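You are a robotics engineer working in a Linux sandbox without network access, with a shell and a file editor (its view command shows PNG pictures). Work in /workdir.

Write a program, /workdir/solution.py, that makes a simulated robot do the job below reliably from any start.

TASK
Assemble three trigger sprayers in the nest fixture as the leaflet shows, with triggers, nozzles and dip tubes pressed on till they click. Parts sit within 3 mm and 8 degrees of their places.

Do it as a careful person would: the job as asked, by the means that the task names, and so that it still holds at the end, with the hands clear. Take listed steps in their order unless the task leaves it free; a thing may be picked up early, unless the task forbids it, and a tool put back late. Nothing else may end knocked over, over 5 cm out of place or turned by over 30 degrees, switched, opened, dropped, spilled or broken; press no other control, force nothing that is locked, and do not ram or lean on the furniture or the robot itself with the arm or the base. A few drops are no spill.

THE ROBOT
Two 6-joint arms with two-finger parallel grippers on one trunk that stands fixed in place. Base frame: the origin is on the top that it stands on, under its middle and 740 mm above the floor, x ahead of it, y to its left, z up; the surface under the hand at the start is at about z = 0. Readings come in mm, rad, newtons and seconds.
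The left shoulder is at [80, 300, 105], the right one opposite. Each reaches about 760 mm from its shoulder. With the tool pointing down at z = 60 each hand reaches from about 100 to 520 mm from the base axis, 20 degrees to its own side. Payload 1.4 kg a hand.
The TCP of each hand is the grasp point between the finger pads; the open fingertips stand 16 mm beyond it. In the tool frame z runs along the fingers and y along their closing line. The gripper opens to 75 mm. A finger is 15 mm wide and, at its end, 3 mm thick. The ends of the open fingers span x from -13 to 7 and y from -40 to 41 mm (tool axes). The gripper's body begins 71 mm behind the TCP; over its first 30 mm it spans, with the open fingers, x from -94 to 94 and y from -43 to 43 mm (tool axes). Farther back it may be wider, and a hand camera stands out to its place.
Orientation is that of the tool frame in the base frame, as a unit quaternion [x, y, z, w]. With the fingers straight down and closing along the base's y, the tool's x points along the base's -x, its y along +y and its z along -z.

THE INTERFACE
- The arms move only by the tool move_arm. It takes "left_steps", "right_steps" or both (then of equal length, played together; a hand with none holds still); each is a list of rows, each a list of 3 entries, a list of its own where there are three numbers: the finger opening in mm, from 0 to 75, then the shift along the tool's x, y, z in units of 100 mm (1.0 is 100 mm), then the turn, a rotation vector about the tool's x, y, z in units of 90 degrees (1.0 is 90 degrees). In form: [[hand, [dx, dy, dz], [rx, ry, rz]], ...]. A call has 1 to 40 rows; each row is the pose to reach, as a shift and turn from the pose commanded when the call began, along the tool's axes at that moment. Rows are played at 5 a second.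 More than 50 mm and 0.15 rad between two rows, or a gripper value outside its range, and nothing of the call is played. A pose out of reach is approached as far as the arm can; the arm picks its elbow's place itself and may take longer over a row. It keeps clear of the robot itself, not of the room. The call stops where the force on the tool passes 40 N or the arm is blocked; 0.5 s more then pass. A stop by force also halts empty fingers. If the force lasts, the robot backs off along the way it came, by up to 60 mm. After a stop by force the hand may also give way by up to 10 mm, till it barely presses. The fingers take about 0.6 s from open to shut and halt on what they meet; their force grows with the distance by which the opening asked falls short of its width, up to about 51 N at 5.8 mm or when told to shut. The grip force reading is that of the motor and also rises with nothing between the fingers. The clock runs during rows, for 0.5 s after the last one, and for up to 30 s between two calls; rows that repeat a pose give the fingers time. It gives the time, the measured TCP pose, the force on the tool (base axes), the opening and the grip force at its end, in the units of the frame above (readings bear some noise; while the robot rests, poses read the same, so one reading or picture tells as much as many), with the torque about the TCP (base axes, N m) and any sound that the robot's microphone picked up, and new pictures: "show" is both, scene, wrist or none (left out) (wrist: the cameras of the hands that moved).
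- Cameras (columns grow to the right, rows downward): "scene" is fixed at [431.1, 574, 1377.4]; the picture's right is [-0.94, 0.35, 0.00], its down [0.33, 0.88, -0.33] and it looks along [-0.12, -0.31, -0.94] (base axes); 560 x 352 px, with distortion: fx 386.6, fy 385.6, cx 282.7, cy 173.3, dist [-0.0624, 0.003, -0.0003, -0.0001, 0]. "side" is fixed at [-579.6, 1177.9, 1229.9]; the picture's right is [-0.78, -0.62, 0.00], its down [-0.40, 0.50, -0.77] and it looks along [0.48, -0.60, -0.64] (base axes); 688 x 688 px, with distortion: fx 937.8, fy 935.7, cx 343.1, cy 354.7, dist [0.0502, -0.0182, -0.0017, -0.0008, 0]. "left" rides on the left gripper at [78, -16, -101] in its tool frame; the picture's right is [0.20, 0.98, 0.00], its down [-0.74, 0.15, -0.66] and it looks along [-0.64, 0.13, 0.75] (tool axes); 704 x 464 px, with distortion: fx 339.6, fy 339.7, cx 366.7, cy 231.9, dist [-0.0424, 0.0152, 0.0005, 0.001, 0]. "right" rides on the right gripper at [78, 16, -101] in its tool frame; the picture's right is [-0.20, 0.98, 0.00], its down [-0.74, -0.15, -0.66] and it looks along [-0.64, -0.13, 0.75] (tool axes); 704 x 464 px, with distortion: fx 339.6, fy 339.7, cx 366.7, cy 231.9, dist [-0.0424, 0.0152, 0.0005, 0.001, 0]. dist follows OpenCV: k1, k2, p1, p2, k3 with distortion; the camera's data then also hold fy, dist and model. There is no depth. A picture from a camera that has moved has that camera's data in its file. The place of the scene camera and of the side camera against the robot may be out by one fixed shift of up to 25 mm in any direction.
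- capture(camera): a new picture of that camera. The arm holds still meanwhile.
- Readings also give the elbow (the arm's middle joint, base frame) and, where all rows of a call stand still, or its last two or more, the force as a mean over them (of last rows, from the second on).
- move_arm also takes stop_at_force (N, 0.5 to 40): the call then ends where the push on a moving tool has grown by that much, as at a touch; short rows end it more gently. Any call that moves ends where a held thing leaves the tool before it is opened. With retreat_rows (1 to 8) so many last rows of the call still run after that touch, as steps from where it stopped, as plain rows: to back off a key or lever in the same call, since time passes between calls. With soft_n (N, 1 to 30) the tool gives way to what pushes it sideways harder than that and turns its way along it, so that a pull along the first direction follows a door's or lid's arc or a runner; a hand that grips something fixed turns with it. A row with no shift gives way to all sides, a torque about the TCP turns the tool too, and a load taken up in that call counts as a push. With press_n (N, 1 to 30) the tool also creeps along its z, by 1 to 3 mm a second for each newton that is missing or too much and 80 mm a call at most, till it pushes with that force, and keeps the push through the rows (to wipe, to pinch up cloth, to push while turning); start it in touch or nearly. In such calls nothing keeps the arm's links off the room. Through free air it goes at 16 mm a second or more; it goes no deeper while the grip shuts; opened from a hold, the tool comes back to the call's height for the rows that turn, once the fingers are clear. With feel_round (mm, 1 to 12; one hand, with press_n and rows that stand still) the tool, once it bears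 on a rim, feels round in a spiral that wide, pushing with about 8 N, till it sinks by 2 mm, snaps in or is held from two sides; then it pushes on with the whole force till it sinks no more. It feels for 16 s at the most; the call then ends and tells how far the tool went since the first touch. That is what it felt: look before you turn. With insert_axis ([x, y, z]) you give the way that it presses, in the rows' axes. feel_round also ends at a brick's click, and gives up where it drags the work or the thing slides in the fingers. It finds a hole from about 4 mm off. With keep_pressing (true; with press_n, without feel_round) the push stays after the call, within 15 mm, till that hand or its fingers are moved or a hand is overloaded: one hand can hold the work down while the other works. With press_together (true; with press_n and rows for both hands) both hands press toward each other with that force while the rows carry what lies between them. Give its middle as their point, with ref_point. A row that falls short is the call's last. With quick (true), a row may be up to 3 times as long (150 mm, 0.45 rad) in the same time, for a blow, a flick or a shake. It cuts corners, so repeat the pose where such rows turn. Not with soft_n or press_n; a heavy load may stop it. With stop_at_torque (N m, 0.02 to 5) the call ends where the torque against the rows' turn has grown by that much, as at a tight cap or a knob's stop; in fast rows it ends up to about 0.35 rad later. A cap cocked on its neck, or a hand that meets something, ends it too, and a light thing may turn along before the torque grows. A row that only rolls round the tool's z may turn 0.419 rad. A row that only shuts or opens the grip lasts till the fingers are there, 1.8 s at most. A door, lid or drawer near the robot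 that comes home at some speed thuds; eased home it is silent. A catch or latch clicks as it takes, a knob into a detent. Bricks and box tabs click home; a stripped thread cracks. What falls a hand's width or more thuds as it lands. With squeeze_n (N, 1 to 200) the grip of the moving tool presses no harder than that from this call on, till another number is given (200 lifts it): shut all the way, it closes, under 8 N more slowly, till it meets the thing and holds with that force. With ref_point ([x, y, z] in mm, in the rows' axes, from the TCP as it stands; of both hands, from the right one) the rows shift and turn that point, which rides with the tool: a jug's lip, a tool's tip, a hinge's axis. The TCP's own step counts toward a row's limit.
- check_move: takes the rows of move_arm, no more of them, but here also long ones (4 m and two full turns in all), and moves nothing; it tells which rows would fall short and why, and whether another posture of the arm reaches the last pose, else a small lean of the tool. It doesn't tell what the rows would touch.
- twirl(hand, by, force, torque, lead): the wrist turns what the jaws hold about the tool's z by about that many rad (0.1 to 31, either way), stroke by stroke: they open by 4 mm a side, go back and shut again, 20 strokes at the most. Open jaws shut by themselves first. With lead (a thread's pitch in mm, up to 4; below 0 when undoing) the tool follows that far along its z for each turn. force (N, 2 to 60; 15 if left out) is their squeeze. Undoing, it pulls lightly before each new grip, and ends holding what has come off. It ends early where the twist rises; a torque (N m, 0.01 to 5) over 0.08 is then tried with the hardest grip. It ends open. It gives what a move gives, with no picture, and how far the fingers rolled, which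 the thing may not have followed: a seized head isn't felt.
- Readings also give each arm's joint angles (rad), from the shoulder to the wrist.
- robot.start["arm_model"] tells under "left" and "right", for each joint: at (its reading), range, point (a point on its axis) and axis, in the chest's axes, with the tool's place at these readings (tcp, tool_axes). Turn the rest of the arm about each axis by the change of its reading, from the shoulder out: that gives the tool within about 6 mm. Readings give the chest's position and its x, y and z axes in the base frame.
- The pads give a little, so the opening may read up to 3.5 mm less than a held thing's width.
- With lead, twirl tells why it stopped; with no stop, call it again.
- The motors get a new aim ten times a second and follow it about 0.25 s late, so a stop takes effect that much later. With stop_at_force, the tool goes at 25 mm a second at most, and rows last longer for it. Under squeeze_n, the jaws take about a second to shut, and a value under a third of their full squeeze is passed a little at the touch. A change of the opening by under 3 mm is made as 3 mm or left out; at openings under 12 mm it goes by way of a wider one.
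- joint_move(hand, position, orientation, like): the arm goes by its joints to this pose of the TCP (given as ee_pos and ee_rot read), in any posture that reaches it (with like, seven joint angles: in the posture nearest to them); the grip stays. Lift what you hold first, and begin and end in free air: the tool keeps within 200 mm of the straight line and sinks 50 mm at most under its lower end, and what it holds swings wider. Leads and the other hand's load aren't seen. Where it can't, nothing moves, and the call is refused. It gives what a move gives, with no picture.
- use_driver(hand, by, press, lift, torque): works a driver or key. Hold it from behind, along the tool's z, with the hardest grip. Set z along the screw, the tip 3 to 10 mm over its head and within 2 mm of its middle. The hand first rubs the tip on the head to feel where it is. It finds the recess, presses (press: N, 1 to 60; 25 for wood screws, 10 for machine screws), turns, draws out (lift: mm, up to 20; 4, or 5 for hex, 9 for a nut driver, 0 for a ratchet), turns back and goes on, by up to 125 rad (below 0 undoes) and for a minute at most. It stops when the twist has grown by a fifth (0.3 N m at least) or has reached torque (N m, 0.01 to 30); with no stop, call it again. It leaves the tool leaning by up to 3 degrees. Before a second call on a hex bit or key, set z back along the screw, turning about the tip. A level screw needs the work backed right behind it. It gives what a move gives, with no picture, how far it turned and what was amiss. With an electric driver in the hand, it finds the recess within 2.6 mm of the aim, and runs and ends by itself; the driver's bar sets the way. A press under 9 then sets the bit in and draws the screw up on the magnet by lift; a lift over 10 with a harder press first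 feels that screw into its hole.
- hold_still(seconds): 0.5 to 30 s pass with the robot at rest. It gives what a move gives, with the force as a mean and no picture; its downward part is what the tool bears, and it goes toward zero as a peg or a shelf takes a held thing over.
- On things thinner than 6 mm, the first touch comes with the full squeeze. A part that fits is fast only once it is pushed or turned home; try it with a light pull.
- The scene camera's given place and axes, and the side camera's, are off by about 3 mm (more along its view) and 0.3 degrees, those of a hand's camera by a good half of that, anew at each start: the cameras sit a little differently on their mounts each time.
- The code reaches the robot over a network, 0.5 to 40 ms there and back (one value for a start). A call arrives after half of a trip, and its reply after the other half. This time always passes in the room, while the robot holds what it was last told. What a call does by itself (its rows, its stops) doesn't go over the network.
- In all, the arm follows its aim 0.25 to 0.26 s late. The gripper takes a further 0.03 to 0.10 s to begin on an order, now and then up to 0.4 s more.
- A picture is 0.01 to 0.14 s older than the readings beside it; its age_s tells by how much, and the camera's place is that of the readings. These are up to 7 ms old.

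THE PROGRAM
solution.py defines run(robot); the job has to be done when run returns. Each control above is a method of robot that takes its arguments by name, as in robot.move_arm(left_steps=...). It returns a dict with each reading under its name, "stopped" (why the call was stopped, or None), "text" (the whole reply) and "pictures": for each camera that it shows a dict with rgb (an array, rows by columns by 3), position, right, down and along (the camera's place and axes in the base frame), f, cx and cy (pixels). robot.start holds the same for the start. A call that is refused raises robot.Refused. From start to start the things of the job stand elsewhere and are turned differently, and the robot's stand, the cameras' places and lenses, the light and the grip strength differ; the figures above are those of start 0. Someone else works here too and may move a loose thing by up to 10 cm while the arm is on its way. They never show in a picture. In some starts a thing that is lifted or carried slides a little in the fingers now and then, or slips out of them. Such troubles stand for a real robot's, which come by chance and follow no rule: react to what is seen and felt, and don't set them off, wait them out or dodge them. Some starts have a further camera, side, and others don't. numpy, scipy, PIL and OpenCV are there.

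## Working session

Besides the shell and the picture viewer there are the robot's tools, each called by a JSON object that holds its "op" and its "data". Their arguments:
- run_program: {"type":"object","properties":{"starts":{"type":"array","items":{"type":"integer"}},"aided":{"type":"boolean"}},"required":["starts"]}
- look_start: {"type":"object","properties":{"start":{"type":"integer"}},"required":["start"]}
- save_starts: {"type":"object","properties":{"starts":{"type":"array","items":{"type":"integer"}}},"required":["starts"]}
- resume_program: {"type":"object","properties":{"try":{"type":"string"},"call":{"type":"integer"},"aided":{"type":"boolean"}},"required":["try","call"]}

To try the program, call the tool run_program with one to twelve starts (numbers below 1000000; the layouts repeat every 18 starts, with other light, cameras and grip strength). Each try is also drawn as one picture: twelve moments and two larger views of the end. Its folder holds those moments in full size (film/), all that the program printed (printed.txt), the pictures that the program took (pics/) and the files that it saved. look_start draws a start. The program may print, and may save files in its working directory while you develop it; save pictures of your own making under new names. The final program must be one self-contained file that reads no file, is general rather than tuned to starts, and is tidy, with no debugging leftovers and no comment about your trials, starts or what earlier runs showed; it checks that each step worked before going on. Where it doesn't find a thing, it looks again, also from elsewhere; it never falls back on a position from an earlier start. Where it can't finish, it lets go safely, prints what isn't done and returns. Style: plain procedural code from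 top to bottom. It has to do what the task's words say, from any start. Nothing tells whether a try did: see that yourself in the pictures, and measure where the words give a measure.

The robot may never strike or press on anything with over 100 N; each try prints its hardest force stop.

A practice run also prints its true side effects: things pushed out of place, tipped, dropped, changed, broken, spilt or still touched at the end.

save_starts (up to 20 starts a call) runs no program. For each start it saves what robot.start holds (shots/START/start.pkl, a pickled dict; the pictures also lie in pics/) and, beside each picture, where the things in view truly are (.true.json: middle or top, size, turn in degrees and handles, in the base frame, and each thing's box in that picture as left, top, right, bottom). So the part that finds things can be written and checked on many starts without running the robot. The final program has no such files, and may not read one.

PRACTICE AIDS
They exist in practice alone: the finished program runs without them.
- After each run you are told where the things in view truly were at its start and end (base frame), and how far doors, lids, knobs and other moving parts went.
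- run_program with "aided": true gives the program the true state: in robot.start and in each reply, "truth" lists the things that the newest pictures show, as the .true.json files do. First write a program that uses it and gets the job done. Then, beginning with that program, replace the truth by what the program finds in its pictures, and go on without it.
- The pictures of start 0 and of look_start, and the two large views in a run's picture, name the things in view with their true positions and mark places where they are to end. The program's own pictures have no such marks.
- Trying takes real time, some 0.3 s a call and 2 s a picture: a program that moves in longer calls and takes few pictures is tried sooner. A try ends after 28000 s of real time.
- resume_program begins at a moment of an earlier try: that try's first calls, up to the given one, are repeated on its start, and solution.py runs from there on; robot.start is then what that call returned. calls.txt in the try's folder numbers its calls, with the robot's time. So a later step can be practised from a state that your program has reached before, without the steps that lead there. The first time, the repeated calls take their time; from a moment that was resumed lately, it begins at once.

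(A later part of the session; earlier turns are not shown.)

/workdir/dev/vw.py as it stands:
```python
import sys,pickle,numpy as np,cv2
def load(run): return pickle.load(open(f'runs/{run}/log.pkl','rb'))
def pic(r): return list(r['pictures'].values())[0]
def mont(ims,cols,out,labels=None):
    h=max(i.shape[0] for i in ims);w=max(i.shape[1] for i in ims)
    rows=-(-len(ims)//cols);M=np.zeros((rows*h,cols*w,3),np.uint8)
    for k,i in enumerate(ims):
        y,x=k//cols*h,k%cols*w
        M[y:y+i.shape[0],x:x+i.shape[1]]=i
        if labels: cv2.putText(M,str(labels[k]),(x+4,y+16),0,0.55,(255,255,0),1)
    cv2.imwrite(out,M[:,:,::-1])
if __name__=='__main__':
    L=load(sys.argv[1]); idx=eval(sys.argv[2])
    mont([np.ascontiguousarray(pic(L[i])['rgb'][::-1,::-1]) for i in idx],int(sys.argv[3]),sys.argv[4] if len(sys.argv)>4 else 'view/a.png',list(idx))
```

```bash
cd /workdir && cat src/i_plan.py src/k_run.py dev/wrap.py dev/build.sh dev/n.sh
```

```text
# ---------------------------------------------------------------- planning

def grip_family(centre, width, angles, depth, toll=0.0, axes=np.eye(4)):
    """Grips that close along the axes' y and lean by the angles about it, either way round.

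    The fingertips reach depth beyond the centre.
    """
    poses = shift(*centre) @ axes @ turn(Y, np.pi - np.array(angles) * DEG) @ shift(z=depth - TIP)
    return [(pose @ turn(Z, flip), width, toll) for pose in poses for flip in (0, np.pi)]


def grip_table(*families):
    poses, widths, tolls = map(np.array, zip(*sum(families, [])))
    return Record(poses=poses, widths=widths, tolls=tolls)


ROUND = np.arange(-175, 180, 10)
ACROSS = ROUND[np.abs(np.sin(ROUND * DEG)) > 0.5]
ACROSS_DEPTH = (3.7 - 6 * np.abs(np.cos(ACROSS * DEG))) / np.abs(np.sin(ACROSS * DEG))
GRIPS = {
    "body": grip_table(
        grip_family((-4, 0, 27), 27, ROUND, 5), grip_family((3, 0, 28), 27, ROUND, 4, 1),
        grip_family((-10.5, 0, 27), 63, ROUND, 4, 3, turn(Z, np.pi / 2))),
    "piston": grip_table(
        grip_family((0, 0, 17.5), 9.6, range(-30, 51, 10), 2.5),
        grip_family((0, 0, 10), 9.6, ACROSS, ACROSS_DEPTH, 3)),
    "trigger": grip_table(
        grip_family((0, 0, 6.5), 16.7, ROUND - 2, 3.5),
        grip_family((0, 0, 8), 16.7, ROUND - 2, 2, 2),
        grip_family((0, 0, 6.1), 12.3, ROUND, 3, 3, turn(X, np.pi / 2))),
    "nozzle": grip_table(
        grip_family((0, 0, 8), 17, ROUND, 4.5), grip_family((0, 0, 8), 17, ROUND, 2.3, 1)),
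    "tube": grip_table(
        grip_family((-14.1, 0, 0), 11.8, (38, 42, 46), 0.3),
        grip_family((-14.1, 0, 0), 11.8, range(-30, 31, 10), 2, 3))}
SYMMETRY = {"piston": turn(Z, np.arange(24) * 15 * DEG), "nozzle": turn(Z, np.arange(4) * 90 * DEG)}

# A part's pose on the body and the way in; how far short of that pose it first meets the
# body, is surely guided, and needs to be carried no further; and whether it must click.
SEATS = {kind: Record(pose=shift(*place), way=np.array(way), entry=entry, guided=guided,
                      spare=spare, clicks=clicks)
         for kind, place, way, entry, guided, spare, clicks in (
             ("body", (0, 0, 0), (0, 0, -1), 17, 4, 0.3, False),
             ("piston", (BORE, 0, 35), (0, 0, -1), 14.2, 8, 2.5, False),
             ("trigger", (POST, 0, 47.7), (0, 0, -1), 22.6, 6.5, 0.3, True),
             ("nozzle", (POST, 0, 60.3), (0, 0, -1), 10, 5.5, 0.3, True),
             ("tube", (-34.3, 0, COLLAR), (1, 0, 0), 7.6, 4.5, 0, True))}
PLAY = 10                       # how much wider than a part the fingers open
TRANSFER = 12.0                 # the cost of setting a part down and taking it anew


def seated(job, kind, nest):
    return next((part for part in job.parts if part.kind == kind and part.nest == nest), None)


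def seat_pose(job, kind, nest):
    if kind == "body":
        return job.fixture.pose @ shift(4.6, (nest - 1) * NEST_PITCH, PLATE)
    return seated(job, "body", nest).pose @ SEATS[kind].pose


def way_out(tools):
    """Up, as far as that is along the faces of the fingers."""
    closing = tools[..., :3, Y]
    return unit([0, 0, 1] - closing * closing[..., Z:])


def moved(T, by):
    return shift(*np.moveaxis(by, -1, 0)) @ T


def hand_costs(maps, arm, tools, openings, clearances):
    """How awkward each hand pose is; infinite where it can't be had or be left by a clearance."""
    q = reach(arm, tools)
    slack = np.min([leeway(reach(arm, moved(tools, by)) - arm.error[:6])
                    for by in [np.zeros(3), *clearances]], 0)
    costs = np.full(len(tools), np.inf)
    usable = np.flatnonzero((slack > 0.04) & (np.abs(tools[:, Z, Y]) < 0.7))
    for some in np.array_split(usable, len(usable) // 400 + 1) if len(usable) else ():
        room = np.min([headroom(maps, arm, q[some], np.minimum(opening[some], 75))
                       for opening in openings], 0)
        lean = np.hypot(np.pi - q[some, 1:4].sum(1) - 12 * DEG, q[some, 4] - np.pi / 2)
        costs[some] = (np.where(room[:, 0] < 0.6, np.inf, (room[:, 1:] < 0.6) @ [4, 1.5, 0.5])
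                       + 20 * np.maximum(0.2 - slack[some], 0) + (lean / (25 * DEG)) ** 2
                       + (q[some, 5] / 2) ** 2 + np.maximum(-arm.side * tools[some, Y, 3] - 120, 0) / 30)
    return costs


def pick_costs(maps, arm, kind, poses, exact=False):
    """The cost of each grip on a part at each of the poses."""
    grips = GRIPS[kind]
    tools = poses[:, None] @ grips.poses
    costs = np.full(tools.shape[:2], np.inf)
    down = tools[..., Z, Z] < -0.55
    widths = np.broadcast_to(grips.widths, down.shape)[down]
    costs[down] = hand_costs(maps, arm, tools[down], [widths + PLAY, widths][:1 + exact],
                             [30 * way_out(tools[down])])
    return costs + grips.tolls


def seat_costs(job, maps, arm, kind, nests, grips):
    """The poses in which a part may sit, and the cost of each grip at each of them."""
    poses = np.array([seat_pose(job, kind, nest) @ SYMMETRY.get(kind, [np.eye(4)]) for nest in nests])
    out = -job.fixture.pose[:3, :3] @ SEATS[kind].way
    tools = moved(poses, out * (SEATS[kind].spare or 2.5))[:, :, None] @ grips.poses
    widths = np.broadcast_to(grips.widths, tools.shape[:3]).ravel()
    costs = hand_costs(maps, arm, tools.reshape(-1, 4, 4), [widths + PLAY, widths],
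                       [out * (SEATS[kind].entry + 12), np.array([0, 0, 25])])
    return poses, costs.reshape(tools.shape[:3]) + np.where(grips.tolls < 3, 0, np.inf)


def free_spots(job, maps, kind):
    """Places on the table with room round them for setting a part down."""
    free = (job.table & (maps[0] == 0)).astype(np.uint8)
    points = table_grid(10).reshape(-1, 3)
    room = cv2.distanceTransform(free, cv2.DIST_L2, 5)[cells_of(points)]
    room -= SHAPES[kind].radius
    scores = np.where(room > 15, np.minimum(room, 70) - 0.15 * length(points - [210, 0, 0]), -999)
    spots = []
    while len(spots) < 10 and scores.max() > -999:
        spots.append(points[scores.argmax()])
        scores[length(points - spots[-1]) < 90] = -999
    return np.reshape(spots, (-1, 3))


def tilt_tolls(held, planned):
    """The cost of letting go of a part held by one grip where another was planned."""
    tips = [apply(T, [(0, 0, TIP - 3)])[..., 0, :] for T in (held, planned)]
    return 3 * (angle_between(held, planned) / (10 * DEG)) ** 3 + (length(tips[0] - tips[1]) / 3) ** 2


def plan_moves(job, part, nests):
    """The cheapest way to get a part to a nest, by way of the table if need be.

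    It gives the arm and grip to take it with and, unless it then goes straight to its
    seat, the pose of the hand for setting it down. With no nests, any grip will do.
    """
    kind, grips, maps = part.kind, GRIPS[part.kind], obstacles(job, part)
    alike = SYMMETRY.get(kind, np.eye(4)[None])
    take = np.array([pick_costs(maps, arm, kind, part.pose @ alike, True) for arm in job.arms])
    for failure in job.failures:
        apart = gap(part.pose @ alike[:, None] @ grips.poses, failure.tool) / spread(15, 0.3)
        take[int(failure.side < 0)] += failure.toll * np.exp(-length(apart) ** 2)
    direct = np.array([seat_costs(job, maps, arm, kind, nests, grips)[1].min((0, 1)) if nests
                       else grips.tolls for arm in job.arms])
    onward, places, costs = direct, np.zeros((0, 4, 4)), np.zeros((2, 0, len(grips.poses)))
    for rests in (RESTS[kind][:1], RESTS[kind][1:]):
        if (take + onward[:, None]).min() < 2 * TRANSFER + 4 * TRANSFER * (len(places) > 0):
            break
        yaws = turn(Z, np.arange(0, 360, 22.5) * DEG)
        more = (shift(*free_spots(job, maps, kind).T)[:, None, None] @ (
            rests[:, None] @ yaws if kind == "piston" and not len(places) else yaws @ rests[:, None]))
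        more = more.reshape(-1, 4, 4)
        places = np.vstack([places, more])
        costs = np.hstack([costs, [pick_costs(maps, arm, kind, more) for arm in job.arms]])
        tilts = tilt_tolls(grips.poses[:, None], grips.poses)
        for _ in range(4):
            left = (costs + onward[:, None]).min((0, 2))
            if kind in SYMMETRY:
                same = left.reshape(-1, 16, 1) if kind == "piston" else left.reshape(-1, 4, 4)
                upright = np.abs(places[::16, Z, Z]) > 0.9
                same[upright] = same[upright].min(1, keepdims=True)
            put = costs + left[:, None] + TRANSFER
            onward = np.minimum(direct, (put.min(1)[:, None] + tilts).min(2))
    total = take + onward[:, None]
    side, k, g = np.unravel_index(total.argmin(), total.shape)
    plan = Record(part=part, cost=total.min(), arm=job.arms[side], alike=alike[k],
                  grip=grips.poses[g], width=grips.widths[g], put=None)
    if onward[side, g] < direct[side, g]:
        place, h = np.unravel_index((put[side] + tilts[g]).argmin(), put[side].shape)
        plan.put = Record(part=places[place], tool=places[place] @ grips.poses[h])
    return plan
# ---------------------------------------------------------------- the job

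def open_nests(job, kind):
    """The nests that have all the earlier parts and lack this one."""
    stage = list(SEATS).index(kind)
    return [nest for nest in range(3) if sum(part.nest == nest for part in job.parts) == stage]


def make_room(job, stuck):
    """Move away the loose part that lies nearest to parts that can't be taken, or to the nests."""
    points = np.vstack([apply(thing.pose, thing.shape.corners) for thing in [*stuck, job.fixture]])
    loose = [part for part in job.parts if part.nest is None]
    far = [length(points - apply(part.pose, [part.shape.middle])).min() for part in loose]
    for k in np.argsort(far):
        if far[k] < 70:
            plan = plan_moves(job, loose[k], [])
            if plan.cost < np.inf:
                note("MAKE ROOM", plan.part.kind, plan.part.pose[:3, 3])
                if pick(job, plan):
                    put_aside(job, plan.arm)
                return True
    return False


def assemble(job, kind):
    """Fit a part of this kind in each nest."""
    searches = 0
    for _ in range(30):
        note("checkpoint", job)
        nests = open_nests(job, kind)
        loose = [part for part in job.parts if part.kind == kind and part.nest is None]
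        if not nests:
            return
        if job.clue or not loose:
            searches += not job.clue
            if searches > 1:
                return
            clue, job.clue = job.clue or Record(place=np.array([250, 100, 0]), views=()), None
            search(job, kind, clue.place, clue.views)
            continue
        plan = min((plan_moves(job, part, nests) for part in loose), key=lambda plan: plan.cost)
        note("PLAN", kind, plan.part.pose[:3, 3], plan.arm.name, plan.cost, bool(plan.put))
        if np.isinf(plan.cost):
            if not make_room(job, loose):
                return
        elif pick(job, plan):
            if plan.put:
                set_down(job, plan.arm, plan.put)
            else:
                insert(job, plan.arm, nests)
            if holding(job, plan.arm):
                note("PUT ASIDE")
                put_aside(job, plan.arm)
            elif plan.part.nest is not None:
                check_seated(job, plan.arm, plan.part)


def run(robot):
    job = Record(robot=robot, reply=robot.start, clicks=0, clue=None, failures=[], parts=[], debug=[],
                 furniture=[new_thing("stand", np.eye(4))],
                 arms=[new_arm("left", 1, robot.start), new_arm("right", -1, robot.start)])
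    job.floor = height_map(job.furniture)
    survey(job)
    job.fixture = next((thing for thing in job.furniture if thing.kind == "fixture"), None)
    for kind in SEATS if job.fixture else ():
        assemble(job, kind)
    for arm in job.arms:
        park(job, arm)
    for nest in range(3):
        lacking = [kind for kind in SEATS if not seated(job, kind, nest)]
        if lacking:
            print(f"Not done: the sprayer in nest {nest + 1} lacks its {', '.join(lacking)}.")

# ---- development wrapper
import pickle as _pickle, time as _time, traceback as _tb, zlib as _zlib, base64 as _b64
_LOG=[]; _NOTES=[]; _CK={}; _N0=[0]; _IMS=[]; _RESUME=None
def _plain(r,drop=()): return {k:v for k,v in vars(r).items() if k not in drop}
def note(*a):
    if a[0]=='checkpoint':
        j=a[1]; _CK[len(_LOG)+_N0[0]]=_zlib.compress(_pickle.dumps(dict(arms=[{**_plain(x,('sample',)),'sample':_plain(x.sample,('arm','rgb','gx','gy','colours'))} for x in j.arms],
            furniture=[_plain(t,('shape',)) for t in j.furniture],parts=[_plain(t,('shape',)) for t in j.parts],table=j.table))); a=a[:1]
    _NOTES.append('%d %s'%(len(_LOG)+_N0[0],' '.join(np.array2string(x,precision=1,suppress_small=True,max_line_width=300) if isinstance(x,np.ndarray) else '%.2f'%x if isinstance(x,float) else str(x) for x in a)))
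class _Debug:
    def append(s,a):
        v,t,o=a; u=pixels(v,apply(t.pose,t.shape.points[visible_edges(v,t,o+own_fingers(v))])); _IMS.append((len(_LOG)+_N0[0],t.kind,u.astype(np.float32),v.pose,t.pose))
class _Proxy:
    def __init__(s,r): s._r=r; s.start=r.start; s.Refused=r.Refused
    def __getattr__(s,n):
        def f(**k):
            r=getattr(s._r,n)(**k); _LOG.append((n,k,{**r,'pictures':{c:{x:y for x,y in p.items() if x!='rgb'} for c,p in (r.get('pictures') or {}).items()}}))
            odd=[l for l in r['text'].split('\n') if not l.startswith(('left_','right_','chest','t:','taken','left joints','right joints'))]
            if r.get('stopped') or odd: note('STOP' if r.get('stopped') else 'REPLY',r.get('stopped'),odd)
            return r
        return f
_run=run; _survey=survey
def survey(job):
    job.debug=_Debug()
    if not _RESUME: return _survey(job)
    c=_pickle.loads(_zlib.decompress(_b64.b64decode(_RESUME[1]))); _N0[0]=_RESUME[0]
    job.arms=[Record(**{**a,'sample':Record(**a['sample'])}) for a in c['arms']]; job.table=c['table']
    job.furniture,job.parts=([Record(**{**vars(new_thing(t['kind'],t['pose'])),**t}) for t in c[k]] for k in('furniture','parts')); job.floor=height_map(job.furniture)
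def run(robot):
    t=_time.process_time()
    if _RESUME: globals()['new_arm']=lambda *a:None
    try: _run(_Proxy(robot))
    except Exception: _NOTES.append(_tb.format_exc()); print(_tb.format_exc()[-600:])
    _pickle.dump((_N0[0],_LOG,_CK,_IMS),open('log.pkl','wb')); open('notes.txt','w').write('\n'.join(_NOTES)+'\n')
    print('calls',len(_LOG),'pics',sum(bool(r.get('pictures')) for n,k,r in _LOG),'cpu',round(_time.process_time()-t),*['%s:%s'%(k,','.join(n.split()[0] for n in _NOTES if k in n)) for k in ('FORGET','FAILED','RETRY','SLID','PUT ASIDE','MAKE ROOM','BODY OFF','out of reach','STOP') if any(k in n for n in _NOTES)])
#!/bin/sh
cd /workdir; cat src/*.py "$@" dev/wrap.py > solution.py
#!/bin/sh
# n.sh RUNGLOB lo hi [exclude-regex]
awk -v a=$2 -v b=$3 '$1>=a && $1<=b' /workdir/runs/$1/notes.txt | grep -vE "${4:- miss | refine fixture|checkpoint| travel }" | sed 's/  */ /g; s/\[ /[/g; s/ \]/]/g' | cut -c1-170
```

```bash
cd /workdir && cat src/j_act.py; cat dev/ov.py dev/off.py
```

```text
# ---------------------------------------------------------------- close looks

def firmness(frame, sigmas):
    """A firmness from the spreads of a pose along and about the axes of a frame."""
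    R = np.kron(np.eye(2), frame[:3, :3])
    return R @ np.diag(np.array(sigmas, float) ** -2) @ R.T


def refine(job, view, thing, firm, trials, enough, by_colour=False):
    """The thing as fitted to one view from each trial pose in turn, till one fits well enough."""
    rigid = Record(**{**vars(view), "firm": view.firm * 1e4})
    load = view.arm.load
    if load:
        load.pose = view.pose @ inv(view.arm.mount) @ load.held
    others = [t for t in [*job.furniture, *job.parts, load] if t and t is not thing]
    best = None
    for pose in trials:
        trial = new_thing(thing.kind, pose)
        trial.firm, trial.by_colour = firm, by_colour
        adjust([rigid], [trial], (7, 5, 3.5, 2.5, 2), others, steady=True)
        share, count = edge_share([view], trial, others)
        trial.share = share * count / (count + 3)
        best = trial if best is None or trial.share > best.share + 0.03 else best
        if best.share > enough:
            break
    note("refine", thing.kind, best.share, count, gap(best.pose, thing.pose) / spread(1, DEG))
    job.debug.append((view, best, others))
    return best


def around(pose, frame, steps):
    """The pose, and the pose nudged both ways by each step along the frame's axes."""
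    steps = np.array([np.zeros(6), *(sign * np.array(step) for step in steps for sign in (1, -1))])
    return nudge(pose, steps @ np.kron(np.eye(2), frame[:3, :3]).T)


def true_up(job, view, place):
    """Correct the view and the arm's model by where the furniture next to a place shows."""
    arm = view.arm
    marks = [thing for thing in job.furniture if thing.kind in FURNITURE[1:]]
    far = [length(apply(mark.pose, mark.shape.points) - place).min() for mark in marks]
    if min(far) < 70:
        mark = marks[np.argmin(far)]
        fitted = refine(job, view, mark, firmness(np.eye(4), spread(1.2, 0.004)),
                        around(mark.pose, np.eye(4), 2.5 * np.eye(6)[:3]), 0.55)
        if fitted.share > 0.4:
            error = mark.pose @ inv(fitted.pose)
            arm.base, view.pose = error @ arm.base, error @ view.pose


def forget(job, part, views=()):
    """Strike a part off, so that it will be looked for round where it was."""
    job.parts = [other for other in job.parts if other is not part]
    job.clue = Record(place=apply(part.pose, [part.shape.middle])[0] * [1, 1, 0], views=views)
    note("FORGET", part.kind, job.clue.place)


def confirm(job, view, part):
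    """Bring a loose part's pose up to date, or forget it if it is no longer there."""
    true_up(job, view, part.pose[:3, 3])
    loose = (1.5, 1.5, 0.1, 0.004, 0.004, 0.1) if part.level else (1.5, 1.5, 0.6, 0.05, 0.05, 0.1)
    fitted = refine(job, view, part, firmness(np.eye(4), loose),
                    around(part.pose, np.eye(4), 2.5 * np.eye(6)[:2]), 0.6,
                    part.kind in VIOLET or job.floor[cells_of(part.pose[:3, 3])] == 0)
    fitted.belief = belief([view], fitted, job.furniture + [p for p in job.parts if p is not part])
    note("belief", fitted.belief)
    if fitted.belief < 0.33:
        forget(job, part, [view])
        return False
    part.pose = fitted.pose
    return True


def check_load(job, view):
    """See how the part sits in the fingers."""
    load, tool = view.arm.load, view.pose @ inv(view.arm.mount)
    slides = [(3, 0, 0, 0, 0, 0), (0, 0, 3, 0, 0, 0), (0, 0, 0, 0, 0.2, 0), (0, 0, 7, 0, 0, 0)]
    fitted = refine(job, view, load, firmness(tool, (0.5, 0.3, 0.5, 0.02, 0.03, 0.02)),
                    around(tool @ load.taken, tool, slides), 0.55)
    if fitted.share > 0.35:
        load.held = inv(tool) @ fitted.pose
    note("held", load.kind, fitted.share, gap(load.held, load.taken) / spread(1, DEG))


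def check_body(job, view, body, slack):
    """Bring the pose of a body up to date, with what sits on it. False unless it is in its nest."""
    fitted = refine(job, view, body, firmness(np.eye(4), slack),
                    around(body.pose, np.eye(4), 2 * np.eye(6)[:2]), 0.55)
    if fitted.share > 0.3:
        change = fitted.pose @ inv(body.pose)
        for part in job.parts:
            if part.nest == body.nest:
                part.pose = change @ part.pose
    off = gap(body.pose, seat_pose(job, "body", body.nest))
    note("body", off / spread(1, DEG))
    return fitted.share > 0.3 and length(off[:3]) < 3.5 and length(off[3:]) < 6 * DEG


def viewpoint(job, arm, tool, rise):
    """Joint angles near a hand pose but higher up, from which the camera looks down on it."""
    place = apply(tool, [(0, 0, TIP - 3)])[0]
    outward = unit((place - [60, 300 * arm.side, 0]) * [1, 1, 0])
    steps = np.array([(pull, less, lean) for pull in (0, 25, 50, 90)
                      for less in (-25, 0, 15, 30, 50) for lean in (-35, -20, -10, 0, 10, 20, 35)])
    pull, less, lean = steps.T[..., None]
    poses = nudge(tool, np.hstack([(rise - less) * unit([0, 0, 1] - tool[:3, Z]) - pull * outward,
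                                   lean * DEG * np.cross(outward, [0, 0, 1])]))
    q, cameras = reach(arm, poses), poses @ arm.mount
    spots = project(arm.sample, apply(inv(cameras), [place])[:, 0]) / arm.sample.size
    slack = leeway(q - arm.error[:6])
    room = headroom(obstacles(job), arm, np.nan_to_num(q), 75)[:, 2]
    return q[np.argmin(np.abs(steps) @ [0.4, 1, 1] + 30 * np.maximum(8 - room, 0)
                       + 2000 * length(spots - spots.clip(0.13, (0.87, 0.68)))
                       + 300 * np.maximum(0.75 - unit(cameras[:, :3, 3] - place)[:, Z], 0)
                       + 1e5 * np.maximum(0.04 - slack, 0))]


# ---------------------------------------------------------------- handling

FLEX = 0.16                     # mm by which each newton lifts the hand, unseen by the readings
PROBES = [(0, 0), (0, 0), (1.4, 0), (-1.4, 0), (0, 1.3), (0, -1.3), (2.7, 0), (-2.7, 0)]


def holding(job, arm):
    """Whether the load is still between the fingers. If it has gone, it is to be looked for."""
    if arm.load and job.reply["stopped"]:
        set_fingers(job, arm, 0, 4)
    if arm.load and arm.width < arm.load.width - 5.5:
        arm.load.pose = hand_now(arm) @ arm.load.held
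        forget(job, arm.load)
        arm.load = None
    return bool(arm.load)


def let_go(job, arm):
    """Open the fingers and leave the load where it is."""
    part, arm.load = arm.load, None
    part.pose = hand_now(arm) @ part.held
    job.parts.append(part)
    set_fingers(job, arm, part.width + PLAY)


def back_off(job, arm, far, aside=0.0):
    now = hand_now(arm)
    for share in (1, 0.7, 0.4):
        goal = moved(now, share * (far * way_out(now) + aside))
        if leeway(reach(arm, goal) - arm.error[:6]) > -0.05:
            return glide(job, arm, goal, rest=0)
    return False


def grasp(job, arm, part):
    """From just above its grip, close in on the part by sight and shut the fingers on it."""
    tilt = 0.004 if part.level else 0.03
    fitted = refine(job, look(job, arm), part,
                    firmness(np.eye(4), (0.5, 0.5, 0.5, tilt, tilt, 0.04)),
                    around(part.pose, np.eye(4), 2 * np.eye(6)[:2]), 0.45)
    if fitted.share < 0.35:
        return
    tool, meant = fitted.pose @ part.grip, inv(part.grip)
    for _ in range(3):
        if not glide(job, arm, tool, 5) or length(gap(hand_now(arm), tool)[:3]) < 1.1:
            break
    set_fingers(job, arm, 0, 4)
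    off = gap(inv(hand_now(arm)) @ fitted.pose, meant)
    note("grip", part.kind, off / spread(1, DEG), arm.width, part.width, arm.force)
    if -4.5 < arm.width - part.width < 2.5:
        part.held = part.taken = nudge(meant, off * [1, 0, 1, 0, 1, 0])
        arm.load, job.parts = part, [other for other in job.parts if other is not part]
    else:
        set_fingers(job, arm, part.width + PLAY)


def pick(job, plan):
    """Take the part as planned. False if it has to be planned anew."""
    arm, part = plan.arm, plan.part
    part.pose, part.grip, part.width = part.pose @ plan.alike, plan.grip, plan.width
    planned = part.pose @ part.grip
    set_error(arm, arm.error)
    travel(job, arm, viewpoint(job, arm, planned, 75), 75)
    if not confirm(job, look(job, arm), part):
        return False
    tool = part.pose @ part.grip
    if length(gap(tool, planned) / spread(4, 6 * DEG)) > 1:
        return False
    near = (travel(job, arm, reach(arm, moved(tool, 28 * way_out(tool))), min(part.width + PLAY, 75))
            and glide(job, arm, moved(tool, 6 * way_out(tool))))
    if near:
        grasp(job, arm, part)
    if not arm.load:
        job.failures.append(Record(side=arm.side, tool=tool, toll=5 if near else 25))
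        note("FAILED PICK", near)
    back_off(job, arm, 28)
    return holding(job, arm)


def set_down(job, arm, put):
    """Put the load down on the table. If the hand doesn't get there, it keeps the load."""
    part = arm.load
    if travel(job, arm, reach(arm, shift(z=25) @ put.tool)) and holding(job, arm):
        check_load(job, look(job, arm))
        lowest = apply(put.tool @ part.held, part.shape.corners)[:, Z].min()
        feed(job, arm, shift(z=max(0.5 - lowest, -0.5)) @ put.tool, np.array([0, 0, -1]), 7, 0)
        if holding(job, arm):
            let_go(job, arm)
            middles = apply(np.array([part.pose, put.part]), [part.shape.middle])[:, 0]
            part.pose, part.level = moved(put.part, (middles[0] - middles[1]) * [1, 1, 0]), True
        back_off(job, arm, 28)


def put_aside(job, arm):
    """Set the load down wherever that is easiest, if need be tilted as it is."""
    part, maps = arm.load, obstacles(job)
    as_it_is = hand_now(arm) @ part.held
    corners = apply(as_it_is, part.shape.corners)
    as_it_is = shift(*-corners.mean(0)[:2], -corners[:, Z].min()) @ as_it_is
    places = (shift(*free_spots(job, maps, part.kind).T)[:, None, None]
              @ turn(Z, np.arange(0, 360, 22.5) * DEG)[:, None] @ [RESTS[part.kind][0], as_it_is])
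    places = places.reshape(-1, 4, 4)
    tools = shift(z=1) @ places @ part.grip
    costs = hand_costs(maps, arm, tools, [np.full(len(tools), part.width + PLAY)],
                       [np.array([0, 0, 30])]) + 20 * (np.arange(len(tools)) % 2)
    for k in np.argsort(costs)[:3]:
        if holding(job, arm) and costs[k] < np.inf:
            set_down(job, arm, Record(part=places[k], tool=tools[k]))
    if holding(job, arm):
        now = hand_now(arm)
        feed(job, arm, shift(z=TIP - now[Z, 3]) @ now, np.array([0, 0, -1]), now[Z, 3] - TIP, 0)
        let_go(job, arm)
        back_off(job, arm, 40)
        forget(job, part)


def feed(job, arm, goal, way, start, end):
    """Step toward a hand pose till something resists. It gives how far short the hand is left."""
    for short in np.linspace(start, end, int(abs(start - end) / 3.5) + 2):
        if not glide(job, arm, moved(goal, -short * way), 5) or arm.force @ way < -7:
            break
        note("in", short, gap(hand_now(arm), goal)[:3], arm.force)
    return (gap(goal, hand_now(arm))[:3] - [0, 0, FLEX * max(arm.force[Z], 0)]) @ way


def press(job, arm, way):
    """Push harder and harder till it clicks, bending each soft joint by what the force needs."""
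    start, q = joints_for(arm, arm.aim), true_joints(arm)
    J = jacobian(arm, q, apply(tool_at(arm, q), [(0, 0, TIP - 3)])[0])
    ahead = J[:3].T @ way / STIFFNESS + np.linalg.solve(J, [0, 0, FLEX * way[Z], 0, 0, 0])
    for force in range(5, 46, 5):
        if job.clicks or arm.force @ way < -31:
            return
        before = hand_now(arm)
        ramp = np.linspace(joints_for(arm, arm.aim), start + force * ahead, 4)
        if not play(job, arm, ramp[[1, 2, 3, 3, 3]]):
            return
        note("press", force, arm.force, gap(hand_now(arm), before) / spread(1, DEG), job.clicks)


def choose_seat(job, arm, nests):
    """The nest that suits the load best and the turn to give it there; None if none does."""
    part = arm.load
    costs = seat_costs(job, obstacles(job), arm, part.kind, nests,
                       grip_table([(part.grip, part.width, 0)]))[1]
    i, j, _ = np.unravel_index(costs.argmin(), costs.shape)
    if np.isinf(costs.min()):
        return None
    return Record(nest=nests[i], alike=SYMMETRY.get(part.kind, [np.eye(4)])[j])


def line_up(job, arm, choice, way):
    """Bring the load before its seat by sight. It gives the hand's pose for seating it, or None."""
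    part, entry = arm.load, SEATS[arm.load.kind].entry
    goal = seat_pose(job, part.kind, choice.nest) @ choice.alike @ inv(part.held)
    moving = travel(job, arm, reach(arm, moved(goal, -(entry + 13) * way)))
    for short in (entry + 6, None):
        if not holding(job, arm) or not moving:
            return None
        view = look(job, arm)
        check_load(job, view)
        true_up(job, view, goal[:3, 3] * [1, 1, 0.5])
        if part.kind != "body":
            check_body(job, view, seated(job, "body", choice.nest), (1, 1, 0.2, 0.01, 0.01, 0.02))
        if tilt_tolls(inv(part.held), part.grip) > 1:
            part.grip, part.taken = inv(part.held), part.held
            note("SLID")
            if not choose_seat(job, arm, [choice.nest]):
                return None
        goal = seat_pose(job, part.kind, choice.nest) @ choice.alike @ inv(part.held)
        moving = short and glide(job, arm, moved(goal, -short * way), 6)
    return goal


def insert(job, arm, nests):
    """Seat the load and let go of it. If it won't go in, it stays in the hand."""
    part, seat = arm.load, SEATS[arm.load.kind]
    way, choice = job.fixture.pose[:3, :3] @ seat.way, choose_seat(job, arm, nests)
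    set_error(arm, arm.error)
    job.clicks = presses = 0
    for probe in PROBES if choice else ():
        goal = line_up(job, arm, choice, way)
        if goal is None:
            break
        across = unit(np.cross(way, goal[:3, :3] @ arm.mount[:3, 3]))
        goal = moved(goal, probe @ np.array([np.cross(across, way), across]))
        short = feed(job, arm, goal, way, seat.entry + 2.5, seat.spare)
        note("FED", part.kind, probe, short, arm.force)
        if short < seat.guided and seat.clicks:
            press(job, arm, way)
            presses += 1
            glide(job, arm, moved(goal, -0.5 * way), 10)
        if not holding(job, arm):
            back_off(job, arm, 28, -8 * way)
            break
        if job.clicks if seat.clicks else short < seat.guided:
            let_go(job, arm)
            part.nest, part.level = choice.nest, False
            if part.kind != "body":
                part.pose = seat_pose(job, part.kind, choice.nest) @ choice.alike
            back_off(job, arm, 22, -6 * way)
            return
        note("RETRY")
        glide(job, arm, moved(goal, -(seat.entry + 13) * way), 8)
        if presses > 1:
            break


def check_seated(job, arm, part):
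    """Look at a part that was just let go in its seat, and count it loose again if it isn't."""
    set_fingers(job, arm, 60)
    view, body = look(job, arm), seated(job, "body", part.nest)
    true_up(job, view, body.pose[:3, 3])
    if not check_body(job, view, body, (1.5, 1.5, 0.5, 0.03, 0.03, 0.05)):
        note("BODY OFF")
        if part is body:
            part.nest = None
    if part is not body:
        firm = firmness(np.eye(4), [*(0.3 + 1.5 * np.abs(SEATS[part.kind].way)), 0.02, 0.02, 0.03])
        fitted = refine(job, view, part, firm, [part.pose], 0)
        note("result", part.kind, fitted.share, gap(fitted.pose, part.pose) / spread(1, DEG))
        if part.kind == "piston" and fitted.share < 0.35:
            forget(job, part, [view])


"""dev/ov.py RUN "calls" [cols] [size] [kinds|full] : overlays of fitted things -> view/a.png"""
import sys,pickle,glob,os,numpy as np,cv2
sys.path.insert(0,'dev'); from vw import mont
run=glob.glob('runs/'+sys.argv[1])[0]; calls=eval('['+sys.argv[2]+']'); cols=int(sys.argv[3]) if len(sys.argv)>3 else 3
size=int(sys.argv[4]) if len(sys.argv)>4 else 420; mode=sys.argv[5] if len(sys.argv)>5 else ''
n0,L,CK,IMS=pickle.load(open(run+'/log.pkl','rb'))
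caps=[i+1+n0 for i,(n,k,r) in enumerate(L) if r.get('pictures')]
files=sorted(f for f in glob.glob(run+'/pics/*.png') if not os.path.basename(f).startswith('000'))
files.sort(key=lambda f:int(os.path.basename(f).split('_')[0])); files=files[-len(caps):]
ims=[]
for c in calls:
    plain=c<0; c=abs(c); c=max(x for x in caps if x<=c)
    rgb=cv2.imread(files[caps.index(c)])[:,:,::-1]; U=[m for m in IMS if m[0]==c]
    sel=[m[2] for m in U if (m[1] in mode if mode else m[1]!='fixture') and len(m[2])]
    if mode=='tip': A=np.array([[290,170],[440,310]])
    else: A=np.vstack(sel) if sel else np.array([[20,20],[684,400]])
    lo,hi=A.min(0)-20,A.max(0)+20; s=size/(hi-lo).max()
    im=cv2.warpAffine(rgb,np.array([[-s,0,s*hi[0]],[0,-s,s*hi[1]]]),tuple(((hi-lo)*s).astype(int).tolist()),flags=cv2.INTER_CUBIC)
    im=((im/255.)**.7*255).astype(np.uint8)
    for k,m in enumerate([] if plain else U):
        for x,y in (hi-m[2])*s: cv2.circle(im,(int(x*16),int(y*16)),8,[(255,0,0),(0,255,0),(255,255,0),(255,0,255)][k%4],-1,cv2.LINE_AA,4)
    ims.append(im)
if os.path.exists('view/a.png'): os.remove('view/a.png')
mont(ims,cols,'view/a.png',calls)
"""offline helpers around src/*"""
import sys,glob,pickle,time,os; sys.path.insert(0,'/workdir/dev')
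for f in sorted(glob.glob('/workdir/src/*.py')): exec(compile(open(f).read(),f,'exec'))
from vw import mont
from mock import truth
np.set_printoptions(linewidth=200,suppress=True,precision=2)
RUNS=sorted(glob.glob('/workdir/runs/011_*'))
def nominal(s):
    T=shift(77.6,-16*s,-101.5); T[:3,:3]=Rotation.from_matrix(np.array([[.2*s,.98,0],[-.74,.15*s,-.66],[-.64,.13*s,.75]]).T).as_matrix(); return nudge(T,[0,0,0,0,0,-.0035*s])
def load_views(run):
    L=pickle.load(open(run+'/log.pkl','rb'))
    arms={n:Record(name=n,side=s,error=ERROR_MEAN.copy(),mount=nominal(s),trim=np.eye(4),table_colour=np.log([88,113,143])) for n,s in(('left',1),('right',-1))}; V=[]
    for a in arms.values(): a.first=np.array([0.003,0.435,1.272,1.429,1.56,0.0]); a.first_terms=error_terms(a,a.first,np.zeros(6)); set_error(a,ERROR_MEAN)
    for r in L:
        a=arms[r['h']]; a.q,a.way,a.width=r['q'],r['way'],r['w']; V.append(new_view(a,r['raw']))
    return list(arms.values()),V
def overlay(v,things,size=500,pad=15,gamma=.7,crop=None,dots=True):
    U=[pixels(v,apply(t.pose,t.shape.points[visible_edges(v,t,list(things)+own_fingers(v))])) for t in things]
    A=np.array([[0,0],v.size]) if crop is None else pixels(v,np.vstack([apply(t.pose,t.shape.corners) for t in crop])).clip(0,v.size)
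    if crop is None: pad=0
    lo,hi=A.min(0)-pad,A.max(0)+pad; s=size/(hi-lo).max()
    im=cv2.warpAffine(v.rgb,np.array([[-s,0,s*hi[0]],[0,-s,s*hi[1]]]),tuple(((hi-lo)*s).astype(int).tolist()),flags=cv2.INTER_CUBIC)
    im=((im/255.)**gamma*255).astype(np.uint8)
    if dots:
      for k,u in enumerate(U):
        for x,y in (hi-u)*s: cv2.circle(im,(int(x*16),int(y*16)),8,[(255,0,0),(0,255,0),(255,255,0),(255,0,255)][k%4],-1,cv2.LINE_AA,4)
    return im
def mosaic(V,x0=-80,x1=720,y0=-450,y1=780,s=1.,z=0,T=np.eye(4)):
    Yg,Xg=np.meshgrid(np.arange(y1,y0,-1/s),np.arange(x1,x0,-1/s)); P=apply(T,np.stack([Xg,Yg,Xg*0+z],-1))
    acc=0;W=1e-12
    for v in V:
        uv=pixels(v,P); m=~silhouette(v,own_fingers(v),5); m[360:]=0; d=v.pose[:3,3]-P
        w=value_at(m,uv)*(d[...,2]/length(d)*200/length(d))**6
        acc=acc+cv2.remap(v.rgb,uv.astype(np.float32),None,cv2.INTER_LINEAR)*w[...,None]; W=W+w
    return ((acc/W[...,None]/255)**.7*255).astype(np.uint8)
def calibrated(run,f='dev/cal1.pkl'):
    arms,V=load_views(run); c=pickle.load(open('/workdir/'+f,'rb'))[run]
    for a,(m,e) in zip(arms,c[0]): a.mount=m; set_error(a,e)
    for v,p in zip(V,c[1]): place_camera(v); v.pose=p
    return arms,V,c[2]
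def ticks(im,x0,x1,y0,y1,s):
    im=im.copy()
    for x in range(int(x0)//20*20+20,int(x1),20): cv2.putText(im,'-%d'%x,(0,int((x1-x)*s)+4),0,0.35,(255,255,0),1)
    for y in range(int(y0)//20*20+20,int(y1),20): cv2.putText(im,'|%d'%y,(int((y1-y)*s)-1,10),0,0.35,(255,255,0),1)
    return im
note=lambda *a:None
from scipy.spatial import cKDTree
def param_step(kind,build,th,scenes,reach,fixed=(),prior=.3):
    """scenes: list of (views, things of this kind, others)"""
    keys=[k for k in th if k not in fixed]; S=SHAPES[kind]
    def d(k):
        P=build(**{**th,k:th[k]+1e-4}).points; D=(P[cKDTree(P).query(S.points)[1]]-S.points)/1e-4; D[length(D)>300]=0; return D
    dP=np.stack([d(k) for k in keys],2); n=len(keys); HH=np.eye(n)*prior; bb=np.zeros(n)
    for V,T,O in scenes:
        nodes=V+T; sl={id(x):n+6*i+np.arange(6) for i,x in enumerate(nodes)}; H=np.zeros((n+6*len(nodes),)*2); b=np.zeros(len(H))
        for x in nodes: c=sl[id(x)]; H[np.ix_(c,c)]+=x.firm; b[c]+=x.firm@gap(x.pose,x.home)
        for f in all_edges(V,T,O,reach):
            m,w,g,P=edge_misses(f); w=w/(1+(m/(reach/2.5))**2)**2
            J=np.hstack([np.einsum('ni,nik->nk',g@f.thing.pose[:3,:3],dP[f.index]),g,np.cross(P-f.thing.pose[:3,3],g),-g,-np.cross(P-f.view.pose[:3,3],g)]); c=np.r_[np.arange(n),sl[id(f.thing)],sl[id(f.view)]]
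            H[np.ix_(c,c)]+=J.T@(J*w[:,None]); b[c]+=J.T@(m*w)
        K=np.linalg.solve(H[n:,n:],H[n:,:n]); HH+=H[:n,:n]-H[:n,n:]@K; bb+=b[:n]-K.T@b[n:]
    for k,v in zip(keys,-np.linalg.solve(HH,bb)): th[k]=round(float(th[k]+v),3)
    SHAPES[kind]=build(**th)
    for V,T,O in scenes:
        for t in T: t.shape=SHAPES[kind]
MID=dict(body=[-10.5,0,35.1],trigger=[-14.7,0,13],nozzle=[0,0,8],piston=[0,0,10],tube=[-54.3,0,0])
def true_pose(t):
    k=t['name'].split()[-1]; R=turn(Z,(t['yaw']+90)*DEG)@turn(Y,0 if k=='tube' else -t['tilt']*DEG)
    return k,shift(*t['centre'])@R@shift(*-np.array(MID[k]))
def true_things(run):
    T={}
    for t in truth(int(run.split('start')[-1]))+sum([r['truth'] or [] for r in pickle.load(open(run+'/log.pkl','rb'))],[]): T[t['name'],tuple(t['centre'])]=t
    return [t for t in T.values() if t['name']!='leaflet']
def plain_things(run):
    out=[]
    for t in true_things(run):
        k,T=true_pose(t)
        if k=='tube' or t['tilt'] in(0,27,33):
            if k!='tube': low=apply(T,SHAPES[k].corners)[:,2].min(); T=shift(z=(8 if low>5 else 0)-low)@T
            out.append(new_thing(k,T,.3,.01)); out[-1].firm[2,2]=100
    return out
def load_log(run):
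    start,L=pickle.load(open(run+'/log.pkl','rb')); arms={n:new_arm(n,s,start) for n,s in(('left',1),('right',-1))}; V=[]
    for n,k,r in L:
        if n=='move_arm':
            a=arms['left' if 'left_steps' in k else 'right']; b=a.q; take_readings(a,r); a.way=np.clip(a.way+(a.q-b)/.002,-1,1)
        if n=='capture': V.append(new_view(arms[k['camera']],r['pictures'][k['camera']]))
    return list(arms.values()),V
R12=sorted(glob.glob('/workdir/runs/012_*'))
def run_views(run,wanted=None):
    """{call:(view,[(kind,pose)...])} from a development log"""
    run=glob.glob('/workdir/runs/'+run)[0]; n0,L,CK,IMS=pickle.load(open(run+'/log.pkl','rb')); import zlib
    c=pickle.loads(zlib.decompress(CK[min(CK)])); arms={a['name']:Record(**a) for a in c['arms']}
    caps=[i+1+n0 for i,(n,k,r) in enumerate(L) if r.get('pictures')]
    files=sorted((f for f in glob.glob(run+'/pics/*.png') if not os.path.basename(f).startswith('000')),key=lambda f:int(os.path.basename(f).split('_')[0]))[-len(caps):]
    out={}
    for i,(n,k,r) in enumerate(L):
        if n=='move_arm': take_readings(arms['left' if 'left_steps' in k else 'right'],r)
        U=[m for m in IMS if m[0]==i+1+n0]
        if r.get('pictures') and U and (wanted is None or i+1+n0 in wanted):
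            cam=list(r['pictures'])[0]; v=new_view(arms[cam],{**r['pictures'][cam],'rgb':cv2.imread(files[caps.index(i+1+n0)])[:,:,::-1].copy()}); v.pose=v.home=U[0][3]; out[i+1+n0]=v,[(m[1],m[4]) for m in U]
    return out,[new_thing(t['kind'],t['pose']) for t in c['furniture']]
```

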